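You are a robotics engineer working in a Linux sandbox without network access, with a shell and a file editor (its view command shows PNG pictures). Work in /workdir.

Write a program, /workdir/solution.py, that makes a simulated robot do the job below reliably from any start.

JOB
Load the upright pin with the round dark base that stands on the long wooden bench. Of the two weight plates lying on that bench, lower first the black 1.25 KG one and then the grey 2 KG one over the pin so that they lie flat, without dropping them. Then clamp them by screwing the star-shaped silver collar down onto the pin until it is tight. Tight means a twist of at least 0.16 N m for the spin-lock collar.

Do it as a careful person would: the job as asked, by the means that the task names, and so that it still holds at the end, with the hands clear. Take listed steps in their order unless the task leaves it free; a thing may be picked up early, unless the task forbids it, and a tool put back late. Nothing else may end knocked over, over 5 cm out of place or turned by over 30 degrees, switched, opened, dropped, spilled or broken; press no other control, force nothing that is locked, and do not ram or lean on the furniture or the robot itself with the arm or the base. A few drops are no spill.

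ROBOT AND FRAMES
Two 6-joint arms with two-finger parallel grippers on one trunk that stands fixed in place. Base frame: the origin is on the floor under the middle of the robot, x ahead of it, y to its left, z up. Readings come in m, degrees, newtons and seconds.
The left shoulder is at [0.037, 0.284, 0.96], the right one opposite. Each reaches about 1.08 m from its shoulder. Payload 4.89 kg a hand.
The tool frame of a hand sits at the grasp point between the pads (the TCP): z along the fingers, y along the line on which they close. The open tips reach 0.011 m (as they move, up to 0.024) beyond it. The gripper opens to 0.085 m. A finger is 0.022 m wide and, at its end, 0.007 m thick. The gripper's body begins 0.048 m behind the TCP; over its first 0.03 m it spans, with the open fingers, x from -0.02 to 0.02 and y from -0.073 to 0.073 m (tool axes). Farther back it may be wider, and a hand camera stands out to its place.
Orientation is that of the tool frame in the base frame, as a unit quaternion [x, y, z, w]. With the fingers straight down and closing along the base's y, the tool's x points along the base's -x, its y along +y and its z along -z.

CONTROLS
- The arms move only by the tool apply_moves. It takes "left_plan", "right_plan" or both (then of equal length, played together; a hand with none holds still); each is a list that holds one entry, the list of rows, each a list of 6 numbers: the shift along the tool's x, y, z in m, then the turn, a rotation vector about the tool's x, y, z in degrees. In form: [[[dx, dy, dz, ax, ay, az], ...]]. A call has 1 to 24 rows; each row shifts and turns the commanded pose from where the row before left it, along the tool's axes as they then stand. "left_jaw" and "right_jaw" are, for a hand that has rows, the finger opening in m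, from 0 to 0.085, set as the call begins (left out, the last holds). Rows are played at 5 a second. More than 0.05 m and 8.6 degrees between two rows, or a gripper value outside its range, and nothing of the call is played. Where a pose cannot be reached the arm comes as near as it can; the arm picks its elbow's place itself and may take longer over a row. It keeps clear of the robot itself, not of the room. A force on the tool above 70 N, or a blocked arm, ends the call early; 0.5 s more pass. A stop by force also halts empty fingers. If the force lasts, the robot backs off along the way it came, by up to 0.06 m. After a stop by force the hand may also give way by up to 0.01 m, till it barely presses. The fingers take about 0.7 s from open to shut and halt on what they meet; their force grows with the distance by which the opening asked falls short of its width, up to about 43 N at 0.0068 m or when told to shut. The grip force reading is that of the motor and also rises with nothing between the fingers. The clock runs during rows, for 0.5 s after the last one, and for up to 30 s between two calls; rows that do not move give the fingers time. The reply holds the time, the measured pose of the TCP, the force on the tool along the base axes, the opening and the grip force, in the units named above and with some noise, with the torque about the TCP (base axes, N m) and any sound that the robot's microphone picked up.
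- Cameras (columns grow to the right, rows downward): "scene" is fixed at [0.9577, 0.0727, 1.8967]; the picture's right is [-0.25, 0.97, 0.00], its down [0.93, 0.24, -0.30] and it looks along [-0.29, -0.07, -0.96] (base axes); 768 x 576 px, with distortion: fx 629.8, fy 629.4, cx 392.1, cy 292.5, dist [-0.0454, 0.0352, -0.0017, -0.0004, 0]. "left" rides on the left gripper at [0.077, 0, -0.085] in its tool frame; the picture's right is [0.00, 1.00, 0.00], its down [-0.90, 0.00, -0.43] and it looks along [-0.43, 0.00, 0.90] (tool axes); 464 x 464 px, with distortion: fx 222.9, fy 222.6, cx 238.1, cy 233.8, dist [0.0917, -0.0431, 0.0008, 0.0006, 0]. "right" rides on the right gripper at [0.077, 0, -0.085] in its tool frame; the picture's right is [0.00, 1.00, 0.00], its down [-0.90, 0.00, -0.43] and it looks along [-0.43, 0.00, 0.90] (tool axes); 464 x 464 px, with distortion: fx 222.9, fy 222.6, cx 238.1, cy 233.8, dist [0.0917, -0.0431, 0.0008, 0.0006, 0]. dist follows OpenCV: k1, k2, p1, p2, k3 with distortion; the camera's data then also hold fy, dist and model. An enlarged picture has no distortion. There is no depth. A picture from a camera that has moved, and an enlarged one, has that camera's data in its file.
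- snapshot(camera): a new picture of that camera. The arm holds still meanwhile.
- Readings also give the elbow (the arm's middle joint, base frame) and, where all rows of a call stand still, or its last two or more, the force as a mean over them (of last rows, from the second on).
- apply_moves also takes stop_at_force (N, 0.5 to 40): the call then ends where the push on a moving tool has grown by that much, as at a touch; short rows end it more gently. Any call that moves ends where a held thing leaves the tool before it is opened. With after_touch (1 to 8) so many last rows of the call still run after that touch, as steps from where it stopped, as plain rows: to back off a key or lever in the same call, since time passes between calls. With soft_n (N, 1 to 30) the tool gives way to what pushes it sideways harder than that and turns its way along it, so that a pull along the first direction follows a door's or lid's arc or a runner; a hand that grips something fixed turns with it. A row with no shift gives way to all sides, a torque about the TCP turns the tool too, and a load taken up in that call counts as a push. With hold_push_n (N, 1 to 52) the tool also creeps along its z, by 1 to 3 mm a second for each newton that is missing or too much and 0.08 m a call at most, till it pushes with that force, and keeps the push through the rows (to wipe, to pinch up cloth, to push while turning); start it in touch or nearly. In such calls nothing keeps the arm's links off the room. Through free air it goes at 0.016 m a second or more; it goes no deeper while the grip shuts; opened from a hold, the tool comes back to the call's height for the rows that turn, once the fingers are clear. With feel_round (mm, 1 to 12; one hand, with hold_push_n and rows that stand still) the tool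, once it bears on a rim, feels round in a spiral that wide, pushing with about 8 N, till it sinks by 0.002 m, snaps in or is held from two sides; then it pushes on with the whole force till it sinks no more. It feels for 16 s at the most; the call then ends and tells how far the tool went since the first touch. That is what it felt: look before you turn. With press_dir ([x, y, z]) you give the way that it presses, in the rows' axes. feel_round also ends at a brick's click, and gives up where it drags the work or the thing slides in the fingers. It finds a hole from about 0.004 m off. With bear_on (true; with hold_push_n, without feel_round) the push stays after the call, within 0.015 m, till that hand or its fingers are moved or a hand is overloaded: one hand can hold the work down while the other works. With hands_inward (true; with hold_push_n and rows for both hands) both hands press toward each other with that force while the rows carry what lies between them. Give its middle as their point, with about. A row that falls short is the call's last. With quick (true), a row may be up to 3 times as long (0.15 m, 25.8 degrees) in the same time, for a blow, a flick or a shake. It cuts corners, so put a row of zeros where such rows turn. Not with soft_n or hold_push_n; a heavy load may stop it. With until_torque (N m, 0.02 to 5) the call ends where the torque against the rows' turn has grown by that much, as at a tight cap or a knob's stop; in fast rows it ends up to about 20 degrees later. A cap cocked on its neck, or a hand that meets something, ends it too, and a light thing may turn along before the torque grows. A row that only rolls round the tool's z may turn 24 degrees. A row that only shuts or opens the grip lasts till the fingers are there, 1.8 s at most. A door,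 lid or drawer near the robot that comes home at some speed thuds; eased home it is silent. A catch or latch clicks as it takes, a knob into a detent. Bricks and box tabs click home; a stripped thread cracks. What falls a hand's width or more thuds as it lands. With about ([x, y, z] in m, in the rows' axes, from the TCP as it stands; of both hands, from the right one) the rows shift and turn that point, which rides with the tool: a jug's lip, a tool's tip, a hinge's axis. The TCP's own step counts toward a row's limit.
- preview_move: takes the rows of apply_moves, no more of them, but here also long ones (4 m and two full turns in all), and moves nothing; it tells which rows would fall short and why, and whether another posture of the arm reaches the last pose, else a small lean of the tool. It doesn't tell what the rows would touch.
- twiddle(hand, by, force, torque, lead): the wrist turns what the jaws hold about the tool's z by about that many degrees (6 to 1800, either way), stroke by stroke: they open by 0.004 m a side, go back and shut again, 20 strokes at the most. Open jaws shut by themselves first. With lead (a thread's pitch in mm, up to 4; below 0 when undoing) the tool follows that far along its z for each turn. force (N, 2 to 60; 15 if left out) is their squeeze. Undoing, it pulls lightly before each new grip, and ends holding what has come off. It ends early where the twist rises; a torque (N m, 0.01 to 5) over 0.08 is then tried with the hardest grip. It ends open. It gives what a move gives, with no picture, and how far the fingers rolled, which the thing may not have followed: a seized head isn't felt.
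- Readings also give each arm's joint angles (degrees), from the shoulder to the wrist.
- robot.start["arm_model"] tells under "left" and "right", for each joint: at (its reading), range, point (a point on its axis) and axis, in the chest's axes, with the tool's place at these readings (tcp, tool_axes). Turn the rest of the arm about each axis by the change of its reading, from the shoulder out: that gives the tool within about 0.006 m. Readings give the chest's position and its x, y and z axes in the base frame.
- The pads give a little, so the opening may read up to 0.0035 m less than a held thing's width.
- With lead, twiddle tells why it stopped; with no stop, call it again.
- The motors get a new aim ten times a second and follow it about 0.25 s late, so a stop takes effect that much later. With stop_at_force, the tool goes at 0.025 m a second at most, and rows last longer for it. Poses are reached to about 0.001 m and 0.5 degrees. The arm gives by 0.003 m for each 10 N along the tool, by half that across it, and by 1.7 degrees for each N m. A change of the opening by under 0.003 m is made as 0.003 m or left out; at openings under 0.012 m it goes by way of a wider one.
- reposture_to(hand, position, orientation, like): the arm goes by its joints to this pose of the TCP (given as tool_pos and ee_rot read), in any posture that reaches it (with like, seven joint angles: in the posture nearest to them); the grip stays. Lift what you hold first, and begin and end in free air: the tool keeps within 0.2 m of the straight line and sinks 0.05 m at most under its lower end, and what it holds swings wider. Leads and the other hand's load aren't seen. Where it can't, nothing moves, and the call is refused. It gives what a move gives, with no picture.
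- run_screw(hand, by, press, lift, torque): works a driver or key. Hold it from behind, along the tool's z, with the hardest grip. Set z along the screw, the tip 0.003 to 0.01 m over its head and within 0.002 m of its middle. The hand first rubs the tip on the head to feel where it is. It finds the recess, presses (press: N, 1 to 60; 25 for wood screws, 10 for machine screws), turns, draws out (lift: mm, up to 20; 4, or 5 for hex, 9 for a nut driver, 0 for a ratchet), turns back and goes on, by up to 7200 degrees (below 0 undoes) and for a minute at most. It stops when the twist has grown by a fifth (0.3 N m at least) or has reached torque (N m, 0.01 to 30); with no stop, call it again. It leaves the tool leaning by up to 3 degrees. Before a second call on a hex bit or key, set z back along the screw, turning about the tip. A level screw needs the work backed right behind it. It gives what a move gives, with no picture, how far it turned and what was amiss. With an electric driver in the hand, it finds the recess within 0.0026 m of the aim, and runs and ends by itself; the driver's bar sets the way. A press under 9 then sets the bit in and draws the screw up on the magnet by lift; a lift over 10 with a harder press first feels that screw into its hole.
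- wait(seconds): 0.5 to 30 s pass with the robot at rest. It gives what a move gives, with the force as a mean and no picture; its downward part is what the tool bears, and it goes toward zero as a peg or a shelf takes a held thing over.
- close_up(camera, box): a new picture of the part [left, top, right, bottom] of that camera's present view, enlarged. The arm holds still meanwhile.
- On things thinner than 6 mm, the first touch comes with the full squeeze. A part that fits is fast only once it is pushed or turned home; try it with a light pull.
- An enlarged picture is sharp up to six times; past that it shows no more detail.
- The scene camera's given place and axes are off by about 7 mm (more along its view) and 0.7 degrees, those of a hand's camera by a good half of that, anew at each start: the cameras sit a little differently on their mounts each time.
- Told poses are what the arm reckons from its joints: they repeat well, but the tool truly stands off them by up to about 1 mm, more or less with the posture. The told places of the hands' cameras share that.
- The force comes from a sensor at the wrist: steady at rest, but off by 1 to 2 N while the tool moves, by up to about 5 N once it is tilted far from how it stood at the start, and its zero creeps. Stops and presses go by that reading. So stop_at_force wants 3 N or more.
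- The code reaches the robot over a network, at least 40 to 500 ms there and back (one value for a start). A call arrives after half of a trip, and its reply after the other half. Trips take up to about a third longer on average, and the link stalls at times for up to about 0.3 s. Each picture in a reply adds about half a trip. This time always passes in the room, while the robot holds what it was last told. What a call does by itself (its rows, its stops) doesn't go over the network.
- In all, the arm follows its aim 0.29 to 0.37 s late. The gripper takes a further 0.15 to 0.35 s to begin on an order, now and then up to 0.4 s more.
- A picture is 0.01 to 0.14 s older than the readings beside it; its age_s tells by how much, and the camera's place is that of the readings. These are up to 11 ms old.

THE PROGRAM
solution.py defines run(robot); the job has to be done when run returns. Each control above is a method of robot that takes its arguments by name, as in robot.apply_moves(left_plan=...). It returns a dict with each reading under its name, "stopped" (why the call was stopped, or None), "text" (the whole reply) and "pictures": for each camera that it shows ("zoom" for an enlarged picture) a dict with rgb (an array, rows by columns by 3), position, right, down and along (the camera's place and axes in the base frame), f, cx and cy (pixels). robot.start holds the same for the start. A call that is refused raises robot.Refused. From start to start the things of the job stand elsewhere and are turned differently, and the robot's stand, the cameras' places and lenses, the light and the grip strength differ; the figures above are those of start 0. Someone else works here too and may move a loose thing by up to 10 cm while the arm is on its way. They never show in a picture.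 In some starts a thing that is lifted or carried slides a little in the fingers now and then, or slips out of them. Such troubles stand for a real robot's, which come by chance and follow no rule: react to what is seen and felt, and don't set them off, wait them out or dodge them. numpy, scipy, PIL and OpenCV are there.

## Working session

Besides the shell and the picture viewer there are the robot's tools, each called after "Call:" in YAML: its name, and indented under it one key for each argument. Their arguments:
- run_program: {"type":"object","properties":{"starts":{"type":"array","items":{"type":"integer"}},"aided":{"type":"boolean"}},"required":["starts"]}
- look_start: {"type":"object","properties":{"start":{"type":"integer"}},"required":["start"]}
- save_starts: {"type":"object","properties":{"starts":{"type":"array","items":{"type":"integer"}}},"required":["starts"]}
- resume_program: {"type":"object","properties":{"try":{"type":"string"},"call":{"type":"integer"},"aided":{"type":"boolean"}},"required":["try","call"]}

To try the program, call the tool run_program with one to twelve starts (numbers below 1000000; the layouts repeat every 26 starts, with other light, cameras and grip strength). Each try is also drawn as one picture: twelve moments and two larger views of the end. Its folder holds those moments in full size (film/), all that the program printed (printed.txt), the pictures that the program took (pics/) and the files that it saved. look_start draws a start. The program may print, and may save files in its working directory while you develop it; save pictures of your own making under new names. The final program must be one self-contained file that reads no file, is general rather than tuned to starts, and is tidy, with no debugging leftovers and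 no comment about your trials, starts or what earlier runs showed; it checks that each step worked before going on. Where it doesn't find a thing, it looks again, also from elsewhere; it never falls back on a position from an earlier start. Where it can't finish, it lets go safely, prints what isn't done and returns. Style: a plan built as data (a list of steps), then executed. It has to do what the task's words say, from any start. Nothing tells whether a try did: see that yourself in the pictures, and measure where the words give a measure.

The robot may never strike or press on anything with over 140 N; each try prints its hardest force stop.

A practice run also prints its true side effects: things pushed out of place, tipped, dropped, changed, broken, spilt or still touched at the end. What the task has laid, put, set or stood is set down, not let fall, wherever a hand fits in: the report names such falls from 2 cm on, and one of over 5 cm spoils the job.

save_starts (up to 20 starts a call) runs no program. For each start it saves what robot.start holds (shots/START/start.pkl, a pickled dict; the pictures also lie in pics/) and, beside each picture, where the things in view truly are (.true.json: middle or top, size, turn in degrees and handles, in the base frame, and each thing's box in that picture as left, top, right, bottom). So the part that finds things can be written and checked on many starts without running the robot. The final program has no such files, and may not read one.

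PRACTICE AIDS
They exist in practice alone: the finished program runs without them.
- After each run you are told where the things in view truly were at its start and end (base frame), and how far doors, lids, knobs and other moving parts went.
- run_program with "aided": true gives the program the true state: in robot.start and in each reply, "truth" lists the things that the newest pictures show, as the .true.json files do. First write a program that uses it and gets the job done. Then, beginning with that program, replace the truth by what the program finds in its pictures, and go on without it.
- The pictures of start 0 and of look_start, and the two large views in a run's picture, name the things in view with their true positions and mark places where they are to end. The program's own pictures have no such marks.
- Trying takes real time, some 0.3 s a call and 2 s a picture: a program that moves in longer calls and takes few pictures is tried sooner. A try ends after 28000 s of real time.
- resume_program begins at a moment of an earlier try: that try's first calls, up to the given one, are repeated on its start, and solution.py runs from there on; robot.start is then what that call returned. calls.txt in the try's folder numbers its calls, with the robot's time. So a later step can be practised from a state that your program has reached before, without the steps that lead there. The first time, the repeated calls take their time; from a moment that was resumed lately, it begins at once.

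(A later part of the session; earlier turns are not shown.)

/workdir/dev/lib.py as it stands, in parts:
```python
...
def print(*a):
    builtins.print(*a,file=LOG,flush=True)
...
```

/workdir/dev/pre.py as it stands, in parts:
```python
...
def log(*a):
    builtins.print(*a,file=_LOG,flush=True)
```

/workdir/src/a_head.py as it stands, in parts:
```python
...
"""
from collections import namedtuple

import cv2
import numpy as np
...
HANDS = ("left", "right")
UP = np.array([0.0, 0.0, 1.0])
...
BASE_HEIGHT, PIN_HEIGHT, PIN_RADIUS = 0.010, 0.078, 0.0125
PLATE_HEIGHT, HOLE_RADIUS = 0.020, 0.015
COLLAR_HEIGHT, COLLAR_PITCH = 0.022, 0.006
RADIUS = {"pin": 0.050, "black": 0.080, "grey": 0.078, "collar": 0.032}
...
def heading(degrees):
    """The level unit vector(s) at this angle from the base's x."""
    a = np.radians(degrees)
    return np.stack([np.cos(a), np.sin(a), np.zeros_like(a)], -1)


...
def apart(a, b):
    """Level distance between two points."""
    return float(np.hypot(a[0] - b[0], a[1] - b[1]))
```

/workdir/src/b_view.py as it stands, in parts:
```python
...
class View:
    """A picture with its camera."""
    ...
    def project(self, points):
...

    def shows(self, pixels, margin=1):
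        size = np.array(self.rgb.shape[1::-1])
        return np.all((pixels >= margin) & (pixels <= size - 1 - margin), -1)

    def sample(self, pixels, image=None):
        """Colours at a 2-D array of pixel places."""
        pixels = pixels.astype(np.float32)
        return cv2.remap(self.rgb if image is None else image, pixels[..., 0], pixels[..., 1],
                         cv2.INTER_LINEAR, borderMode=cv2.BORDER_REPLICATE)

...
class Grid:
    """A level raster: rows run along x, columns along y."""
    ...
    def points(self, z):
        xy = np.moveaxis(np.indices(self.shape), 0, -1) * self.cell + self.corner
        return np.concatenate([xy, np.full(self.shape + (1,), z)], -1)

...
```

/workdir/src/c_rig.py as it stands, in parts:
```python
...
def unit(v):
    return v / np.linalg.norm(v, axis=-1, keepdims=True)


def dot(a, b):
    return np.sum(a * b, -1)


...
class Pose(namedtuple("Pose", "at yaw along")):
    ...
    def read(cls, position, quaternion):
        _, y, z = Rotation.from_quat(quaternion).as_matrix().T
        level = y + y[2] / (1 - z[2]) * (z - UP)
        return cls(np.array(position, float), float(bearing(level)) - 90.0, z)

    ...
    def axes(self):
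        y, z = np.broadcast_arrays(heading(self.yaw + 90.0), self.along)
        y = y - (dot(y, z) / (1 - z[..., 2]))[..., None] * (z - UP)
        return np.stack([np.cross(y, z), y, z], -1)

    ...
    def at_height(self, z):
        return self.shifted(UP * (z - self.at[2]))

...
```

```bash
cd /workdir; cat runs/011_start21/log.txt; python3 - <<'E'
import pickle,numpy as np
from PIL import Image
D=pickle.load(open('runs/011_start21/data.pkl','rb'))
for d in D: print(d.get('hand'),d['name'],d.get('meta'),[(t['name'][:4],t['centre']) for t in d['truth'] if t['name'] in('loading pin','spin-lock collar')])
ims=[np.array(Image.fromarray(d['pic']['rgb']).resize((232,232),Image.LANCZOS)) for d in D]
ims+=[np.zeros_like(ims[0])]*(-len(ims)%8)
Image.fromarray(np.vstack([np.hstack(ims[i:i+8]) for i in range(0,len(ims),8)])).save('v/a.png')
E
```

```text
dict_keys(['stopped', 'text', 'taken', 'truth', 'pictures'])
left plate 0 0.14 22 0 err [ 0.924  -0.3343 -0.4057] 0.07 [-0.0021  0.0004 -0.0008] t 7.3
left plate 0 0.22 22 0 err [-1.0194  0.6175 -0.4804] -0.39 [ 0.0057 -0.0025  0.0021] t 9.3
left plate 110 0.22 22 0 err [ 0.7806 -0.1825  0.2196] 0.36 [-0.0015  0.0018 -0.0005] t 14.0
left plate 110 0.14 22 0 err [ 0.024  -0.1343 -0.1057] -0.22 [0.0024 0.0023 0.0011] t 16.1
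left plate -110 0.14 22 0 err [ 0.224  -0.0343  0.3943] -0.26 [-0.0011 -0.0017 -0.0006] t 25.3
left plate -110 0.22 22 0 err [-0.2194 -0.0825  0.3196] 0.32 [0.0012 0.0026 0.0007] t 27.4
left plate 0 0.14 0 0 err [-0.3 -0.6 -1.1] -0.34 [ 0.0003 -0.004   0.    ] t 32.7
left plate 0 0.16 35 0 err [ 0.2108 -0.2361  0.5357] -0.13 [-0.0017  0.0051 -0.0006] t 35.1
left plate 0 0.16 28 50 err [ 0.3117 -0.1711  0.0284] 0.07 [-0.0015  0.0008 -0.    ] t 37.4
left plate 0 0.16 28 -50 err [ 0.0275  0.8272 -0.2716] 0.18 [-0.0002  0.0002 -0.0001] t 40.1
left pin 0 0.14 22 0 err [ 0.0854  0.2585 -0.5057] -0.15 [-0.0021  0.0006 -0.0009] t 46.2
left pin 0 0.22 22 0 err [-0.5086  0.3491 -0.1804] -0.15 [-0.0006 -0.0016 -0.0001] t 48.3
left pin 110 0.22 22 0 err [-0.3086  0.3491  0.0196] -0.07 [ 0.0039 -0.0003  0.0016] t 53.0
left pin 110 0.14 22 0 err [-0.2146  0.0585 -0.2057] 0.5 [0.0014 0.0042 0.0001] t 55.0
left pin -110 0.14 22 0 err [-0.0146 -0.4415  0.0943] -0.0 [-0.0016  0.0019 -0.0008] t 64.1
left pin -110 0.22 22 0 err [0.1914 0.2491 0.0196] -0.0 [-0.0008  0.0002 -0.0003] t 66.2
skip left pin 0 0.14 0 0
left pin 0 0.16 35 0 err [-0.0817  0.2791  0.1357] -0.14 [0.0056 0.0025 0.0033] t 71.3
left pin 0 0.16 28 50 err [-0.242   0.0584 -0.7716] -0.21 [-0.0017 -0.0078 -0.0031] t 73.5
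left pin 0 0.16 28 -50 err [-0.0153 -0.2447  1.0284] 0.26 [ 0.0006  0.0029 -0.0013] t 76.2
right plate 0 0.14 22 0 err [-0.1545 -0.2689  0.4943] -0.03 [ 0.0025 -0.0055  0.0012] t 90.7
right plate 0 0.22 22 0 err [ 0.1001 -0.3797  0.3196] -0.02 [-0.003   0.0026 -0.0013] t 92.8
right plate 110 0.22 22 0 err [ 0.2001 -0.1797  0.1196] 0.16 [0.005  0.0004 0.002 ] t 97.5
right plate 110 0.14 22 0 err [-0.6545 -0.0689 -0.4057] 0.07 [-0.0018  0.0005 -0.0008] t 99.5
right plate -110 0.14 22 0 err [-0.4545  0.0311 -0.2057] 0.11 [ 0.0029 -0.002   0.0013] t 108.6
right plate -110 0.22 22 0 err [0.1001 0.1203 0.3196] 0.11 [ 0.0029 -0.002   0.0013] t 110.7
right plate 0 0.14 0 0 err [-0.4 -0.3 -0.3] -0.16 [-0.0019  0.0021  0.    ] t 116.0
right plate 0 0.16 35 0 err [0.1233 0.405  0.1357] -0.16 [-0.0061 -0.0023 -0.0041] t 118.4
right plate 0 0.16 28 50 err [ 0.0126  0.2167 -0.3716] 0.15 [0.0007 0.0034 0.0015] t 120.7
right plate 0 0.16 28 -50 err [ 0.2868 -0.1293  0.4284] -0.08 [ 0.003  -0.0004  0.0011] t 123.3
right pin 0 0.14 22 0 err [-0.3462  0.2583  0.6943] 0.02 [-0.006   0.0006 -0.0022] t 129.0
right pin 0 0.22 22 0 err [-0.1869 -0.6656 -0.3804] 0.04 [0.0033 0.0022 0.0016] t 131.1
right pin 110 0.22 22 0 err [ 0.0131 -0.4656 -0.6804] -0.38 [ 0.001  -0.002   0.0001] t 135.8
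right pin 110 0.14 22 0 err [-0.1462 -0.1417 -0.2057] 0.04 [-0.0037 -0.0008 -0.0015] t 137.9
right pin -110 0.14 22 0 err [ 0.1538 -0.2417  0.3943] -0.1 [-0.0012 -0.0003 -0.0005] t 146.9
right pin -110 0.22 22 0 err [0.2131 0.9344 0.0196] 0.06 [-0.0039 -0.0025 -0.0018] t 149.0
skip right pin 0 0.14 0 0
right pin 0 0.16 35 0 err [0.0381 0.0498 0.4357] 0.23 [ 0.0011 -0.0021  0.0002] t 154.1
right pin 0 0.16 28 50 err [-0.0254 -0.2671 -0.1716] 0.02 [-0.0046  0.0033  0.0008] t 156.4
skip right pin 0 0.16 28 -50
None scene None [('load', [0.952, 0.037, 0.819])]
left plate (0, 0.14, 22, 0) [('load', [0.952, 0.037, 0.819])]
left plate (0, 0.22, 22, 0) [('load', [0.952, 0.037, 0.819])]
left plate (110, 0.22, 22, 0) [('load', [0.952, 0.037, 0.819])]
left plate (110, 0.14, 22, 0) [('load', [0.952, 0.037, 0.819])]
left plate (-110, 0.14, 22, 0) [('load', [0.952, 0.037, 0.819])]
left plate (-110, 0.22, 22, 0) [('load', [0.952, 0.037, 0.819])]
left plate (0, 0.14, 0, 0) [('load', [0.952, 0.037, 0.819])]
left plate (0, 0.16, 35, 0) [('load', [0.952, 0.037, 0.819])]
left plate (0, 0.16, 28, 50) [('load', [0.952, 0.037, 0.819])]
left plate (0, 0.16, 28, -50) [('load', [0.952, 0.037, 0.819])]
left pin (0, 0.14, 22, 0) [('load', [0.862, 0.023, 0.819]), ('spin', [0.92, -0.07, 0.791])]
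left pin (0, 0.22, 22, 0) [('load', [0.862, 0.023, 0.819]), ('spin', [0.92, -0.07, 0.791])]
left pin (110, 0.22, 22, 0) [('load', [0.862, 0.023, 0.819]), ('spin', [0.92, -0.07, 0.791])]
left pin (110, 0.14, 22, 0) [('load', [0.862, 0.023, 0.819]), ('spin', [0.92, -0.07, 0.791])]
left pin (-110, 0.14, 22, 0) [('load', [0.862, 0.023, 0.819]), ('spin', [0.92, -0.07, 0.791])]
left pin (-110, 0.22, 22, 0) [('load', [0.862, 0.023, 0.819]), ('spin', [0.92, -0.07, 0.791])]
left pin (0, 0.16, 35, 0) [('load', [0.862, 0.023, 0.819]), ('spin', [0.92, -0.07, 0.791])]
left pin (0, 0.16, 28, 50) [('load', [0.862, 0.023, 0.819]), ('spin', [0.92, -0.07, 0.791])]
left pin (0, 0.16, 28, -50) [('load', [0.862, 0.023, 0.819]), ('spin', [0.92, -0.07, 0.791])]
left over None [('load', [0.862, 0.023, 0.819]), ('spin', [0.92, -0.07, 0.791])]
left over None [('load', [0.862, 0.023, 0.819])]
right plate (0, 0.14, 22, 0) [('load', [0.862, 0.023, 0.819]), ('spin', [0.92, -0.07, 0.791])]
right plate (0, 0.22, 22, 0) [('load', [0.862, 0.023, 0.819]), ('spin', [0.92, -0.07, 0.791])]
right plate (110, 0.22, 22, 0) [('load', [0.862, 0.023, 0.819]), ('spin', [0.92, -0.07, 0.791])]
right plate (110, 0.14, 22, 0) [('load', [0.862, 0.023, 0.819]), ('spin', [0.92, -0.07, 0.791])]
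right plate (-110, 0.14, 22, 0) [('load', [0.862, 0.023, 0.819]), ('spin', [0.92, -0.07, 0.791])]
right plate (-110, 0.22, 22, 0) [('load', [0.862, 0.023, 0.819]), ('spin', [0.92, -0.07, 0.791])]
right plate (0, 0.14, 0, 0) [('load', [0.862, 0.023, 0.819]), ('spin', [0.92, -0.07, 0.791])]
right plate (0, 0.16, 35, 0) [('load', [0.862, 0.023, 0.819]), ('spin', [0.92, -0.07, 0.791])]
right plate (0, 0.16, 28, 50) [('load', [0.862, 0.023, 0.819]), ('spin', [0.92, -0.07, 0.791])]
right plate (0, 0.16, 28, -50) [('load', [0.862, 0.023, 0.819]), ('spin', [0.92, -0.07, 0.791])]
right pin (0, 0.14, 22, 0) [('load', [0.862, 0.023, 0.819]), ('spin', [0.92, -0.07, 0.791])]
right pin (0, 0.22, 22, 0) [('load', [0.862, 0.023, 0.819]), ('spin', [0.92, -0.07, 0.791])]
right pin (110, 0.22, 22, 0) [('load', [0.862, 0.023, 0.819]), ('spin', [0.92, -0.07, 0.791])]
right pin (110, 0.14, 22, 0) [('load', [0.862, 0.023, 0.819]), ('spin', [0.92, -0.07, 0.791])]
right pin (-110, 0.14, 22, 0) [('load', [0.862, 0.023, 0.819]), ('spin', [0.92, -0.07, 0.791])]
right pin (-110, 0.22, 22, 0) [('load', [0.862, 0.023, 0.819]), ('spin', [0.92, -0.07, 0.791])]
right pin (0, 0.16, 35, 0) [('load', [0.862, 0.023, 0.819]), ('spin', [0.92, -0.07, 0.791])]
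right pin (0, 0.16, 28, 50) [('load', [0.862, 0.023, 0.819]), ('spin', [0.92, -0.07, 0.791])]
right over None [('load', [0.862, 0.023, 0.819]), ('spin', [0.92, -0.07, 0.791])]
right over None [('load', [0.862, 0.023, 0.819])]
```

View /workdir/v/a.png

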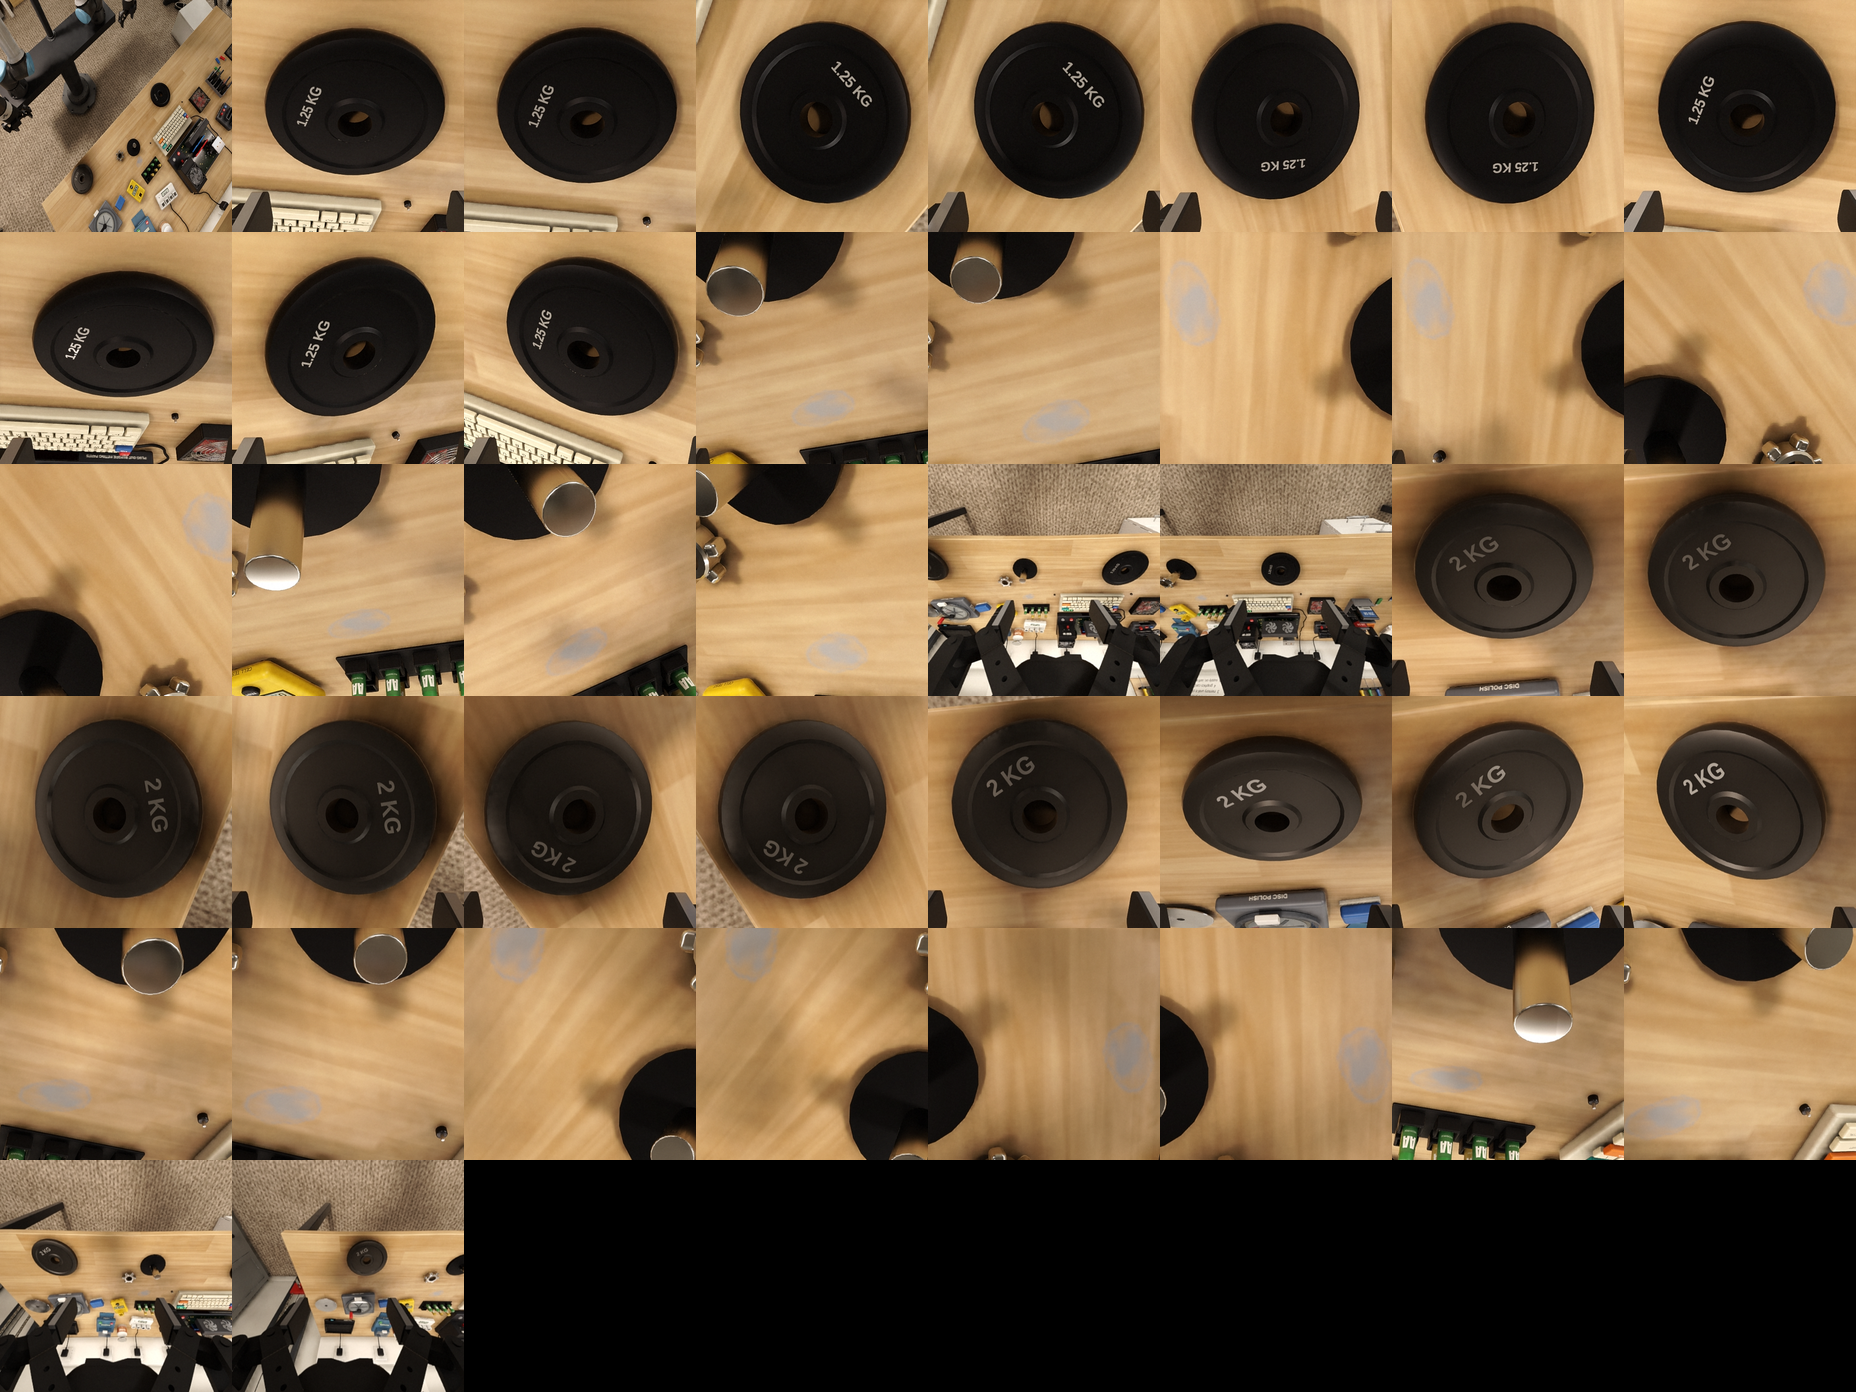

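```bash
cd /workdir; cat > src/d_fit.py <<'E'


# ---------------------------------------------------------------- measuring

# A shape is a list of circles (radius, height over the thing's foot). Of a dark shape the
# outline counts; of a glinting one, whose brightness may be anything, the circles themselves.
Shape = namedtuple("Shape", "circles dark")
Edges = namedtuple("Edges", "view offsets normals pixels")


def plate_shape(name, foot=0.0):
    r, bevel = RADIUS[name], BEVEL
    return Shape([(r - bevel * (1 - np.cos(a)), foot + z + side * bevel * np.sin(a))
                  for z, side in ((bevel, -1), (PLATE_HEIGHT - bevel, 1))
                  for a in np.radians((0, 20, 40, 60))], True)


BEVEL = 0.005
SHAPES = {"pin": Shape([(0.0497, 0.0), (0.0497, BASE_HEIGHT)], True),
          "black": plate_shape("black"), "grey": plate_shape("grey"),
          "collar": Shape([(0.0134, COLLAR_HEIGHT), (0.0196, COLLAR_HEIGHT)], False),
          "tip": Shape([(0.0121, PIN_HEIGHT)], False)}


def expected_edges(view, shape, foot):
    """Points of the shape's edges, from its foot, with the edges' directions in the picture."""
    ways = heading(np.arange(0, 360, 5.0))
    circles = np.array([r * ways + z * UP for r, z in shape.circles])
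    pixels = view.project(foot + circles)
    if shape.dark:
        normals = ways[:, :2]
        outermost = (pixels.reshape(-1, 2) @ normals.T).argmax(0)
        return circles.reshape(-1, 3)[outermost], normals
    tangents = np.roll(pixels, 1, 1) - np.roll(pixels, -1, 1)
    return circles.reshape(-1, 3), unit(tangents[..., ::-1] * (1, -1)).reshape(-1, 2)


def contrast(inner, outer, dark):
    step = np.log(outer + 15.0) - np.log(inner + 15.0)
    return step[..., 0] if dark else np.abs(step).mean(-1)


def search(views, shape, guess, reach):
    """The place within reach of a guess at which the shape's edges show best."""
    cell = max(reach / 40, 0.0015 if shape.dark else 0.0005)
    grid = Grid(guess, reach, cell)
    feet = grid.points(guess[2]).reshape(-1, 1, 3)
    score = np.zeros(len(feet))
    for view in views:
        offsets, normals = (a[::2] for a in expected_edges(view, shape, guess))
        span = max(1.5, cell * view.scale(guess))
        smooth = cv2.GaussianBlur(view.rgb, (0, 0), 0.4 * span)
        pixels = view.project(feet + offsets)
        inner, outer = (view.sample(pixels + side * span * normals, smooth) for side in (-1, 1))
        score += (np.clip(contrast(inner, outer, shape.dark) / 0.5, 0, 1) * view.shows(pixels)).mean(1)
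    return feet[score.argmax(), 0]


def trace(view, shape, foot, window):
    """The edges that the picture shows within window (m) of where the shape's are expected."""
    offsets, normals = expected_edges(view, shape, foot)
    pixels = view.project(foot + offsets)
    half = max(3, int(window * view.scale(foot)))
    across = np.arange(-half - 2, half + 2.1, 0.5)
    profile = view.sample(pixels[:, None] + across[:, None] * normals[:, None])
    slope = ndimage.gaussian_filter1d(profile, 2.0, axis=1, order=1)
    slope = slope[..., 0] if shape.dark else np.abs(slope).mean(-1)
    row, best = np.arange(len(pixels)), slope[:, 4:-4].argmax(1) + 4
    before, peak, after = (slope[row, best + k] for k in (-1, 0, 1))
    shift = across[best] + 0.25 * np.clip((after - before) / np.maximum(2 * peak - before - after, 1e-6), -1, 1)
    sharp = contrast(profile[row, best - 4], profile[row, best + 4], shape.dark) > 0.12
    good = sharp & (peak >= np.maximum(before, after)) & view.shows(pixels, half)
    return Edges(view, offsets[good], normals[good], (pixels + shift[:, None] * normals)[good])


def misfit(edges, foot, view=None):
    """How far (m) each traced edge lies from where it would be with the thing at foot."""
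    view = view or edges.view
    return dot(edges.pixels - view.project(foot + edges.offsets), edges.normals) / view.scale(foot)


def solve(residuals, start):
    return least_squares(residuals, start, loss="cauchy", f_scale=0.0003, x_scale=0.001, diff_step=None).x


def locate(views, shape, guess, reach):
    """Where the shape's foot is, and the share of one whole outline that bears this out."""
    foot = search(views, shape, guess, reach)
    for window in (0.004, 0.0025, 0.002) if shape.dark else (0.0015, 0.001, 0.0008):
        traced = [trace(view, shape, foot, window) for view in views]
        if sum(len(edges.pixels) for edges in traced) < 10:
            return foot, 0.0
        level = lambda xy: at_height(xy, foot[2])
        foot = level(solve(lambda xy: np.concatenate([misfit(e, level(xy)) for e in traced]), foot[:2]))
    close = sum(np.sum(np.abs(misfit(edges, foot)) < 0.5 * window) for edges in traced)
    return foot, close / len(expected_edges(views[0], shape, foot)[0])
E
python3 - <<'E'
s=open('/workdir/src/b_view.py').read()
s=s.replace('''    def shows(self, pixels, margin=1):''','''    def corrected(self, error):
        """The same picture, with the camera shifted and turned along its own axes."""
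        view = copy(self)
        view.origin = self.origin + self.axes @ error[:3]
        view.axes = self.axes @ Rotation.from_rotvec(error[3:]).as_matrix()
        return view

    def scale(self, point):
        """Pixels per metre at a point."""
        return self.focal[0] / max((point - self.origin) @ self.axes[:, 2], 0.02)

    def shows(self, pixels, margin=1):''')
open('/workdir/src/b_view.py','w').write(s)
s=open('/workdir/src/a_head.py').read()
s=s.replace("from collections import namedtuple\n","from collections import namedtuple\nfrom copy import copy\n")
open('/workdir/src/a_head.py','w').write(s)
E
cat > dev/t_cal.py <<'E'
import pickle,sys,time,glob
exec(''.join(open(f).read() for f in ('src/a_head.py','src/b_view.py','src/c_rig.py','src/d_fit.py')))
np.set_printoptions(precision=2,suppress=True,linewidth=200)
def cal(views,shape,guess,zs=0.0005,bias=True):
    feet=[locate([v],shape,guess,0.02)[0] for v in views]
    x=np.zeros(10); foot=np.mean(feet,0)
    for it in range(3):
        T=[trace(v.corrected(x[:6]),shape,f,0.003 if it==0 else 0.0015)._replace(view=v) for v,f in zip(views,feet)]
        def res(x):
            r=[misfit(e,foot+x[6:9],e.view.corrected(x[:6]))-x[9] for e in T]
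            return np.concatenate(r+[x[:3]/0.004*0.001,x[3:6]/0.007*0.001,[x[8]/zs*0.001,x[9]/(0.0003 if bias else 1e-6)*0.001]])
        x=least_squares(res,x,loss='soft_l1',f_scale=0.0003,x_scale=0.001).x
        feet=[foot+x[6:9]]*len(views)
    return x,feet[0],[np.median(np.abs(misfit(e,feet[0],e.view.corrected(x[:6]))-x[9]))*1e3 for e in T]
for f in sorted(glob.glob('runs/011*/data.pkl')):
    D=pickle.load(open(f,'rb'))
    for hand in HANDS:
        sets={}
        for name in('plate','pin'):
            ds=[d for d in D if d.get('hand')==hand and d['name']==name]
            tn='weight plate' if name=='plate' else 'loading pin'
            t=min([t for t in ds[0]['truth'] if t['name']==tn],key=lambda t:apart(t['centre'],ds[0]['pose'][0]))
            if name=='pin' and '21' in f: continue
            sets[name]=([View(d['pic']) for d in ds],SHAPES['pin' if name=='pin' else 'black' if hand=='left' else 'grey'],at_height(t['centre'],0.78))
        for name,(V,sh,tr) in sets.items():
          for zs in (1e-5,0.02):
            t0=time.time(); x,foot,r=cal(V,sh,tr,zs)
            print(f[9:17],hand,name,'fix',x[:3]*1e3,np.degrees(x[3:6]),'bias %.2f'%(x[9]*1e3),'err',(foot-tr)*1e3,'res',np.array(r))
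            if zs<1e-3:
              for n2,(V2,sh2,tr2) in sets.items():
                E=np.array([(locate([v.corrected(x[:6])],sh2,tr2,0.01)[0]-tr2)[:2]*1e3 for v in V2])
                print('       ->',n2,'mean',E.mean(0),'sd',E.std(0))
E
python3 dev/t_cal.py
```

```text
start0/d left plate fix [-3.32  0.33 -3.2 ] [ 0.19 -0.43 -0.33] bias -0.69 err [ 0.09 -0.21  0.  ] res [0.26 0.21 0.2  0.22 0.33 0.17 0.23 0.22 0.24 0.22]
       -> plate mean [ 0.39 -0.22] sd [0.51 0.44]
       -> pin mean [ 0.16 -0.15] sd [0.09 0.15]
start0/d left plate fix [-3.41  0.67 -2.83] [ 0.24 -0.41 -0.35] bias -0.90 err [-0.06 -0.23  0.46] res [0.25 0.19 0.2  0.26 0.3  0.2  0.29 0.24 0.21 0.2 ]
start0/d left pin fix [-2.74  0.28 -2.57] [ 0.18 -0.56 -0.2 ] bias -0.30 err [ 0.19 -0.13  0.  ] res [0.11 0.13 0.11 0.15 0.12 0.13 0.12 0.08 0.12 0.14]
       -> plate mean [ 0.61 -0.05] sd [0.59 0.58]
       -> pin mean [ 0.34 -0.15] sd [0.14 0.12]
start0/d left pin fix [-2.71  0.29 -2.5 ] [ 0.18 -0.57 -0.19] bias -0.32 err [ 0.17 -0.12  0.05] res [0.11 0.13 0.12 0.15 0.12 0.13 0.12 0.08 0.12 0.14]
start0/d right plate fix [ 0.9  -3.73 -1.49] [-0.02 -0.05  0.29] bias -0.51 err [-0.18 -0.06  0.  ] res [0.14 0.23 0.4  0.21 0.14 0.23 0.28 0.14 0.24 0.25]
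       -> plate mean [ 0.17 -0.15] sd [0.38 0.44]
       -> pin mean [-0.13 -0.35] sd [0.15 0.14]
start0/d right plate fix [ 1.06 -3.58 -1.32] [-0.   -0.08  0.31] bias -0.66 err [-0.31 -0.03  0.35] res [0.13 0.24 0.38 0.18 0.1  0.24 0.33 0.16 0.26 0.22]
start0/d right pin fix [ 1.03 -3.86 -0.55] [-0.   -0.05  0.04] bias -0.31 err [-0.15 -0.41  0.  ] res [0.12 0.12 0.11 0.17 0.15 0.1  0.15 0.14 0.1 ]
       -> plate mean [ 0.22 -0.23] sd [0.66 0.63]
       -> pin mean [ 0.02 -0.31] sd [0.18 0.14]
start0/d right pin fix [ 1.   -3.71 -0.16] [ 0.03 -0.04  0.03] bias -0.41 err [-0.21 -0.44  0.23] res [0.12 0.12 0.11 0.17 0.16 0.11 0.16 0.13 0.11]
start12/ left plate fix [-5.35 -0.06 -1.96] [-0.09  0.74 -1.87] bias 0.00 err [0.97 1.51 0.  ] res [0.37 0.48 0.24 0.49 0.27 0.56 0.58 0.31 0.21 0.34]
       -> plate mean [0.77 1.04] sd [0.85 1.33]
       -> pin mean [ 0.6  -0.14] sd [0.79 0.64]
start12/ left plate fix [-5.1  -0.28 -2.27] [-0.15  0.62 -1.42] bias -0.04 err [ 0.72  1.5  -0.04] res [0.36 0.43 0.19 0.41 0.2  0.54 0.44 0.32 0.13 0.36]
start12/ left pin fix [-2.52  0.9  -3.63] [ 0.11 -0.14  0.22] bias -0.63 err [-0.12  0.05 -0.  ] res [0.18 0.13 0.06 0.15 0.16 0.19 0.14 0.23 0.19 0.14]
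       -> plate mean [0.93 0.15] sd [0.3 0.8]
       -> pin mean [0.4  0.01] sd [0.29 0.37]
start12/ left pin fix [-2.62  0.84 -4.04] [ 0.09 -0.11  0.19] bias -0.54 err [-0.08  0.03 -0.16] res [0.18 0.14 0.08 0.15 0.17 0.18 0.14 0.23 0.18 0.15]
start12/ right plate fix [ 1.04 -1.5  -2.67] [0.14 0.17 0.29] bias -1.00 err [-0.34 -0.3  -0.  ] res [0.16 0.18 0.16 0.12 0.15 0.17 0.2  0.2  0.14 0.26]
       -> plate mean [ 0.5  -0.66] sd [0.6  0.74]
       -> pin mean [ 0.33 -0.48] sd [0.21 0.21]
start12/ right plate fix [ 0.96 -1.63 -3.22] [0.11 0.17 0.35] bias -0.79 err [-0.2  -0.31 -0.33] res [0.2  0.19 0.16 0.11 0.12 0.17 0.23 0.22 0.19 0.29]
start12/ right pin fix [ 1.02 -1.71 -2.28] [0.11 0.19 0.14] bias -0.52 err [ 0.05 -0.66 -0.  ] res [0.2  0.17 0.16 0.16 0.16 0.1  0.14 0.14 0.16 0.19]
       -> plate mean [ 0.23 -0.74] sd [1.   0.84]
       -> pin mean [ 0.41 -0.45] sd [0.23 0.25]
start12/ right pin fix [ 1.03 -1.78 -2.41] [0.1  0.19 0.14] bias -0.48 err [ 0.07 -0.65 -0.08] res [0.2  0.16 0.16 0.17 0.15 0.1  0.13 0.14 0.17 0.16]
start21/ left plate fix [-4.41 -1.12 -8.78] [ 0.07 -0.32  0.21] bias -0.87 err [-0.4  -0.19  0.  ] res [0.22 0.22 0.17 0.24 0.29 0.19 0.26 0.18 0.36 0.18]
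       -> plate mean [ 0.06 -0.38] sd [0.69 0.69]
start21/ left plate fix [-4.66 -0.97 -7.78] [ 0.1  -0.24  0.  ] bias -1.24 err [-0.58 -0.23  0.65] res [0.15 0.16 0.15 0.16 0.29 0.17 0.12 0.18 0.23 0.19]
start21/ right plate fix [ 2.92 -1.71 -4.11] [ 0.08  0.22 -0.17] bias -1.17 err [-0.83 -0.14 -0.  ] res [0.15 0.14 0.18 0.17 0.31 0.19 0.24 0.11 0.24 0.32]
       -> plate mean [-0.1  -0.13] sd [0.72 0.8 ]
start21/ right plate fix [ 3.64 -2.03 -5.43] [-0.01  0.07 -0.02] bias -0.80 err [-0.82 -0.02 -0.28] res [0.15 0.19 0.24 0.19 0.22 0.19 0.31 0.1  0.24 0.38]
```

```bash
cd /workdir; cat > dev/t_prof.py <<'E'
exec(open('dev/t_cal.py').read().split('for f in sorted')[0])
import matplotlib; matplotlib.use('Agg'); import matplotlib.pyplot as plt
fig,ax=plt.subplots(2,4,figsize=(18,9)); k=0
for f in ['runs/011_start0/data.pkl','runs/011_start12/data.pkl']:
    D=pickle.load(open(f,'rb'))
    for hand in HANDS:
        S={}
        for name in('pin','plate'):
            ds=[d for d in D if d.get('hand')==hand and d['name']==name]
            tn='weight plate' if name=='plate' else 'loading pin'
            t=min([t for t in ds[0]['truth'] if t['name']==tn],key=lambda t:apart(t['centre'],ds[0]['pose'][0]))
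            S[name]=([View(d['pic']) for d in ds],SHAPES['pin' if name=='pin' else 'black' if hand=='left' else 'grey'],at_height(t['centre'],0.78))
        x,_,_=cal(*S['pin'],1e-5)
        for j,name in enumerate(S):
            V,sh,tr=S[name]
            for v in V:
                v=v.corrected(x[:6]); e=trace(v,sh,tr,0.004)
                ray=unit(tr+e.offsets-v.origin); tang=np.c_[-e.normals[:,1],e.normals[:,0],0*e.normals[:,0]]@v.axes.T
                m=unit(np.cross(tang,ray)); m*=np.sign(dot(m[:,:2],e.offsets[:,:2]))[:,None]
                ax[j,k].plot(np.degrees(np.arcsin(m[:,2])),misfit(e,tr)*1e3,'.',ms=3)
            ax[j,k].set_title(f[9:16]+hand+name); ax[j,k].set_ylim(-3,3); ax[j,k].grid()
        k+=1
plt.tight_layout(); plt.savefig('v/a.png',dpi=90)
E
python3 dev/t_prof.py || echo nomatplotlib
```

```text
nomatplotlibTraceback (most recent call last):
  File "/workdir/dev/t_prof.py", line 2, in <module>
    import matplotlib; matplotlib.use('Agg'); import matplotlib.pyplot as plt
    ^^^^^^^^^^^^^^^^^
ModuleNotFoundError: No module named 'matplotlib'
```

```bash
cd /workdir; cat > dev/t_prof.py <<'E'
exec(open('dev/t_cal.py').read().split('for f in sorted')[0])
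bins=np.arange(-45,65,10); print(' '*24,bins[:-1]+5)
for f in ['runs/011_start0/data.pkl','runs/011_start12/data.pkl']:
    D=pickle.load(open(f,'rb'))
    for hand in HANDS:
        S={}
        for name in('pin','plate'):
            ds=[d for d in D if d.get('hand')==hand and d['name']==name]
            tn='weight plate' if name=='plate' else 'loading pin'
            t=min([t for t in ds[0]['truth'] if t['name']==tn],key=lambda t:apart(t['centre'],ds[0]['pose'][0]))
            S[name]=([View(d['pic']) for d in ds],SHAPES['pin' if name=='pin' else 'black' if hand=='left' else 'grey'],at_height(t['centre'],0.78))
        x,_,_=cal(*S['pin'],1e-5)
        for j,name in enumerate(S):
            V,sh,tr=S[name]; A=[];B=[]
            for v in V:
                v=v.corrected(x[:6]); e=trace(v,sh,tr,0.004)
                ray=unit(tr+e.offsets-v.origin); tang=np.c_[-e.normals[:,1],e.normals[:,0],0*e.normals[:,0]]@v.axes.T
                m=unit(np.cross(tang,ray)); m*=np.sign(dot(m[:,:2],e.offsets[:,:2]))[:,None]
                A+=list(np.degrees(np.arcsin(m[:,2]))); B+=list(misfit(e,tr)*1e3)
            A,B=np.array(A),np.array(B)
            print('%-24s'%(f[9:16]+hand+name),np.array([np.median(B[(A>a)&(A<a+10)]) if ((A>a)&(A<a+10)).any() else np.nan for a in bins[:-1]]))
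D=pickle.load(open('runs/011_start12/data.pkl','rb'))
from PIL import Image
ims=[d['pic']['rgb'] for d in D if d.get('hand')=='left' and d['name'] in('plate','pin')]
ims=[ims[i] for i in (0,2,4,7,10,12,14,17)]
Image.fromarray(np.vstack([np.hstack(ims[:4]),np.hstack(ims[4:])])).save('v/a.png')
E
python3 dev/t_prof.py
```

```text
                         [-40 -30 -20 -10   0  10  20  30  40  50]
start0/leftpin           [-0.54 -0.59 -0.46 -0.47 -0.36 -0.19 -0.21 -0.23 -0.3  -0.24]
start0/leftplate         [-0.93 -1.16 -1.5  -1.14 -0.43 -1.11 -1.15 -0.8  -0.72 -0.53]
start0/rightpin          [-0.16 -0.14 -0.14 -0.08 -0.11 -0.22 -0.47 -0.57 -0.53 -0.55]
start0/rightplate        [-0.54 -0.8  -1.02 -0.59 -0.3  -0.98 -1.11 -0.97 -0.76 -0.73]
start12leftpin           [-0.6  -0.67 -0.55 -0.56 -0.54 -0.57 -0.7  -0.71 -0.8  -0.94]
start12leftplate         [-1.35 -1.51 -1.54 -1.36 -0.95 -1.65 -1.77 -1.43 -1.4  -1.38]
start12rightpin          [-0.44 -0.48 -0.39 -0.3  -0.19 -0.43 -0.72 -0.72 -0.63 -0.71]
start12rightplate        [-1.   -1.28 -1.14 -1.14 -0.89 -1.27 -1.46 -1.22 -1.16 -1.13]
```

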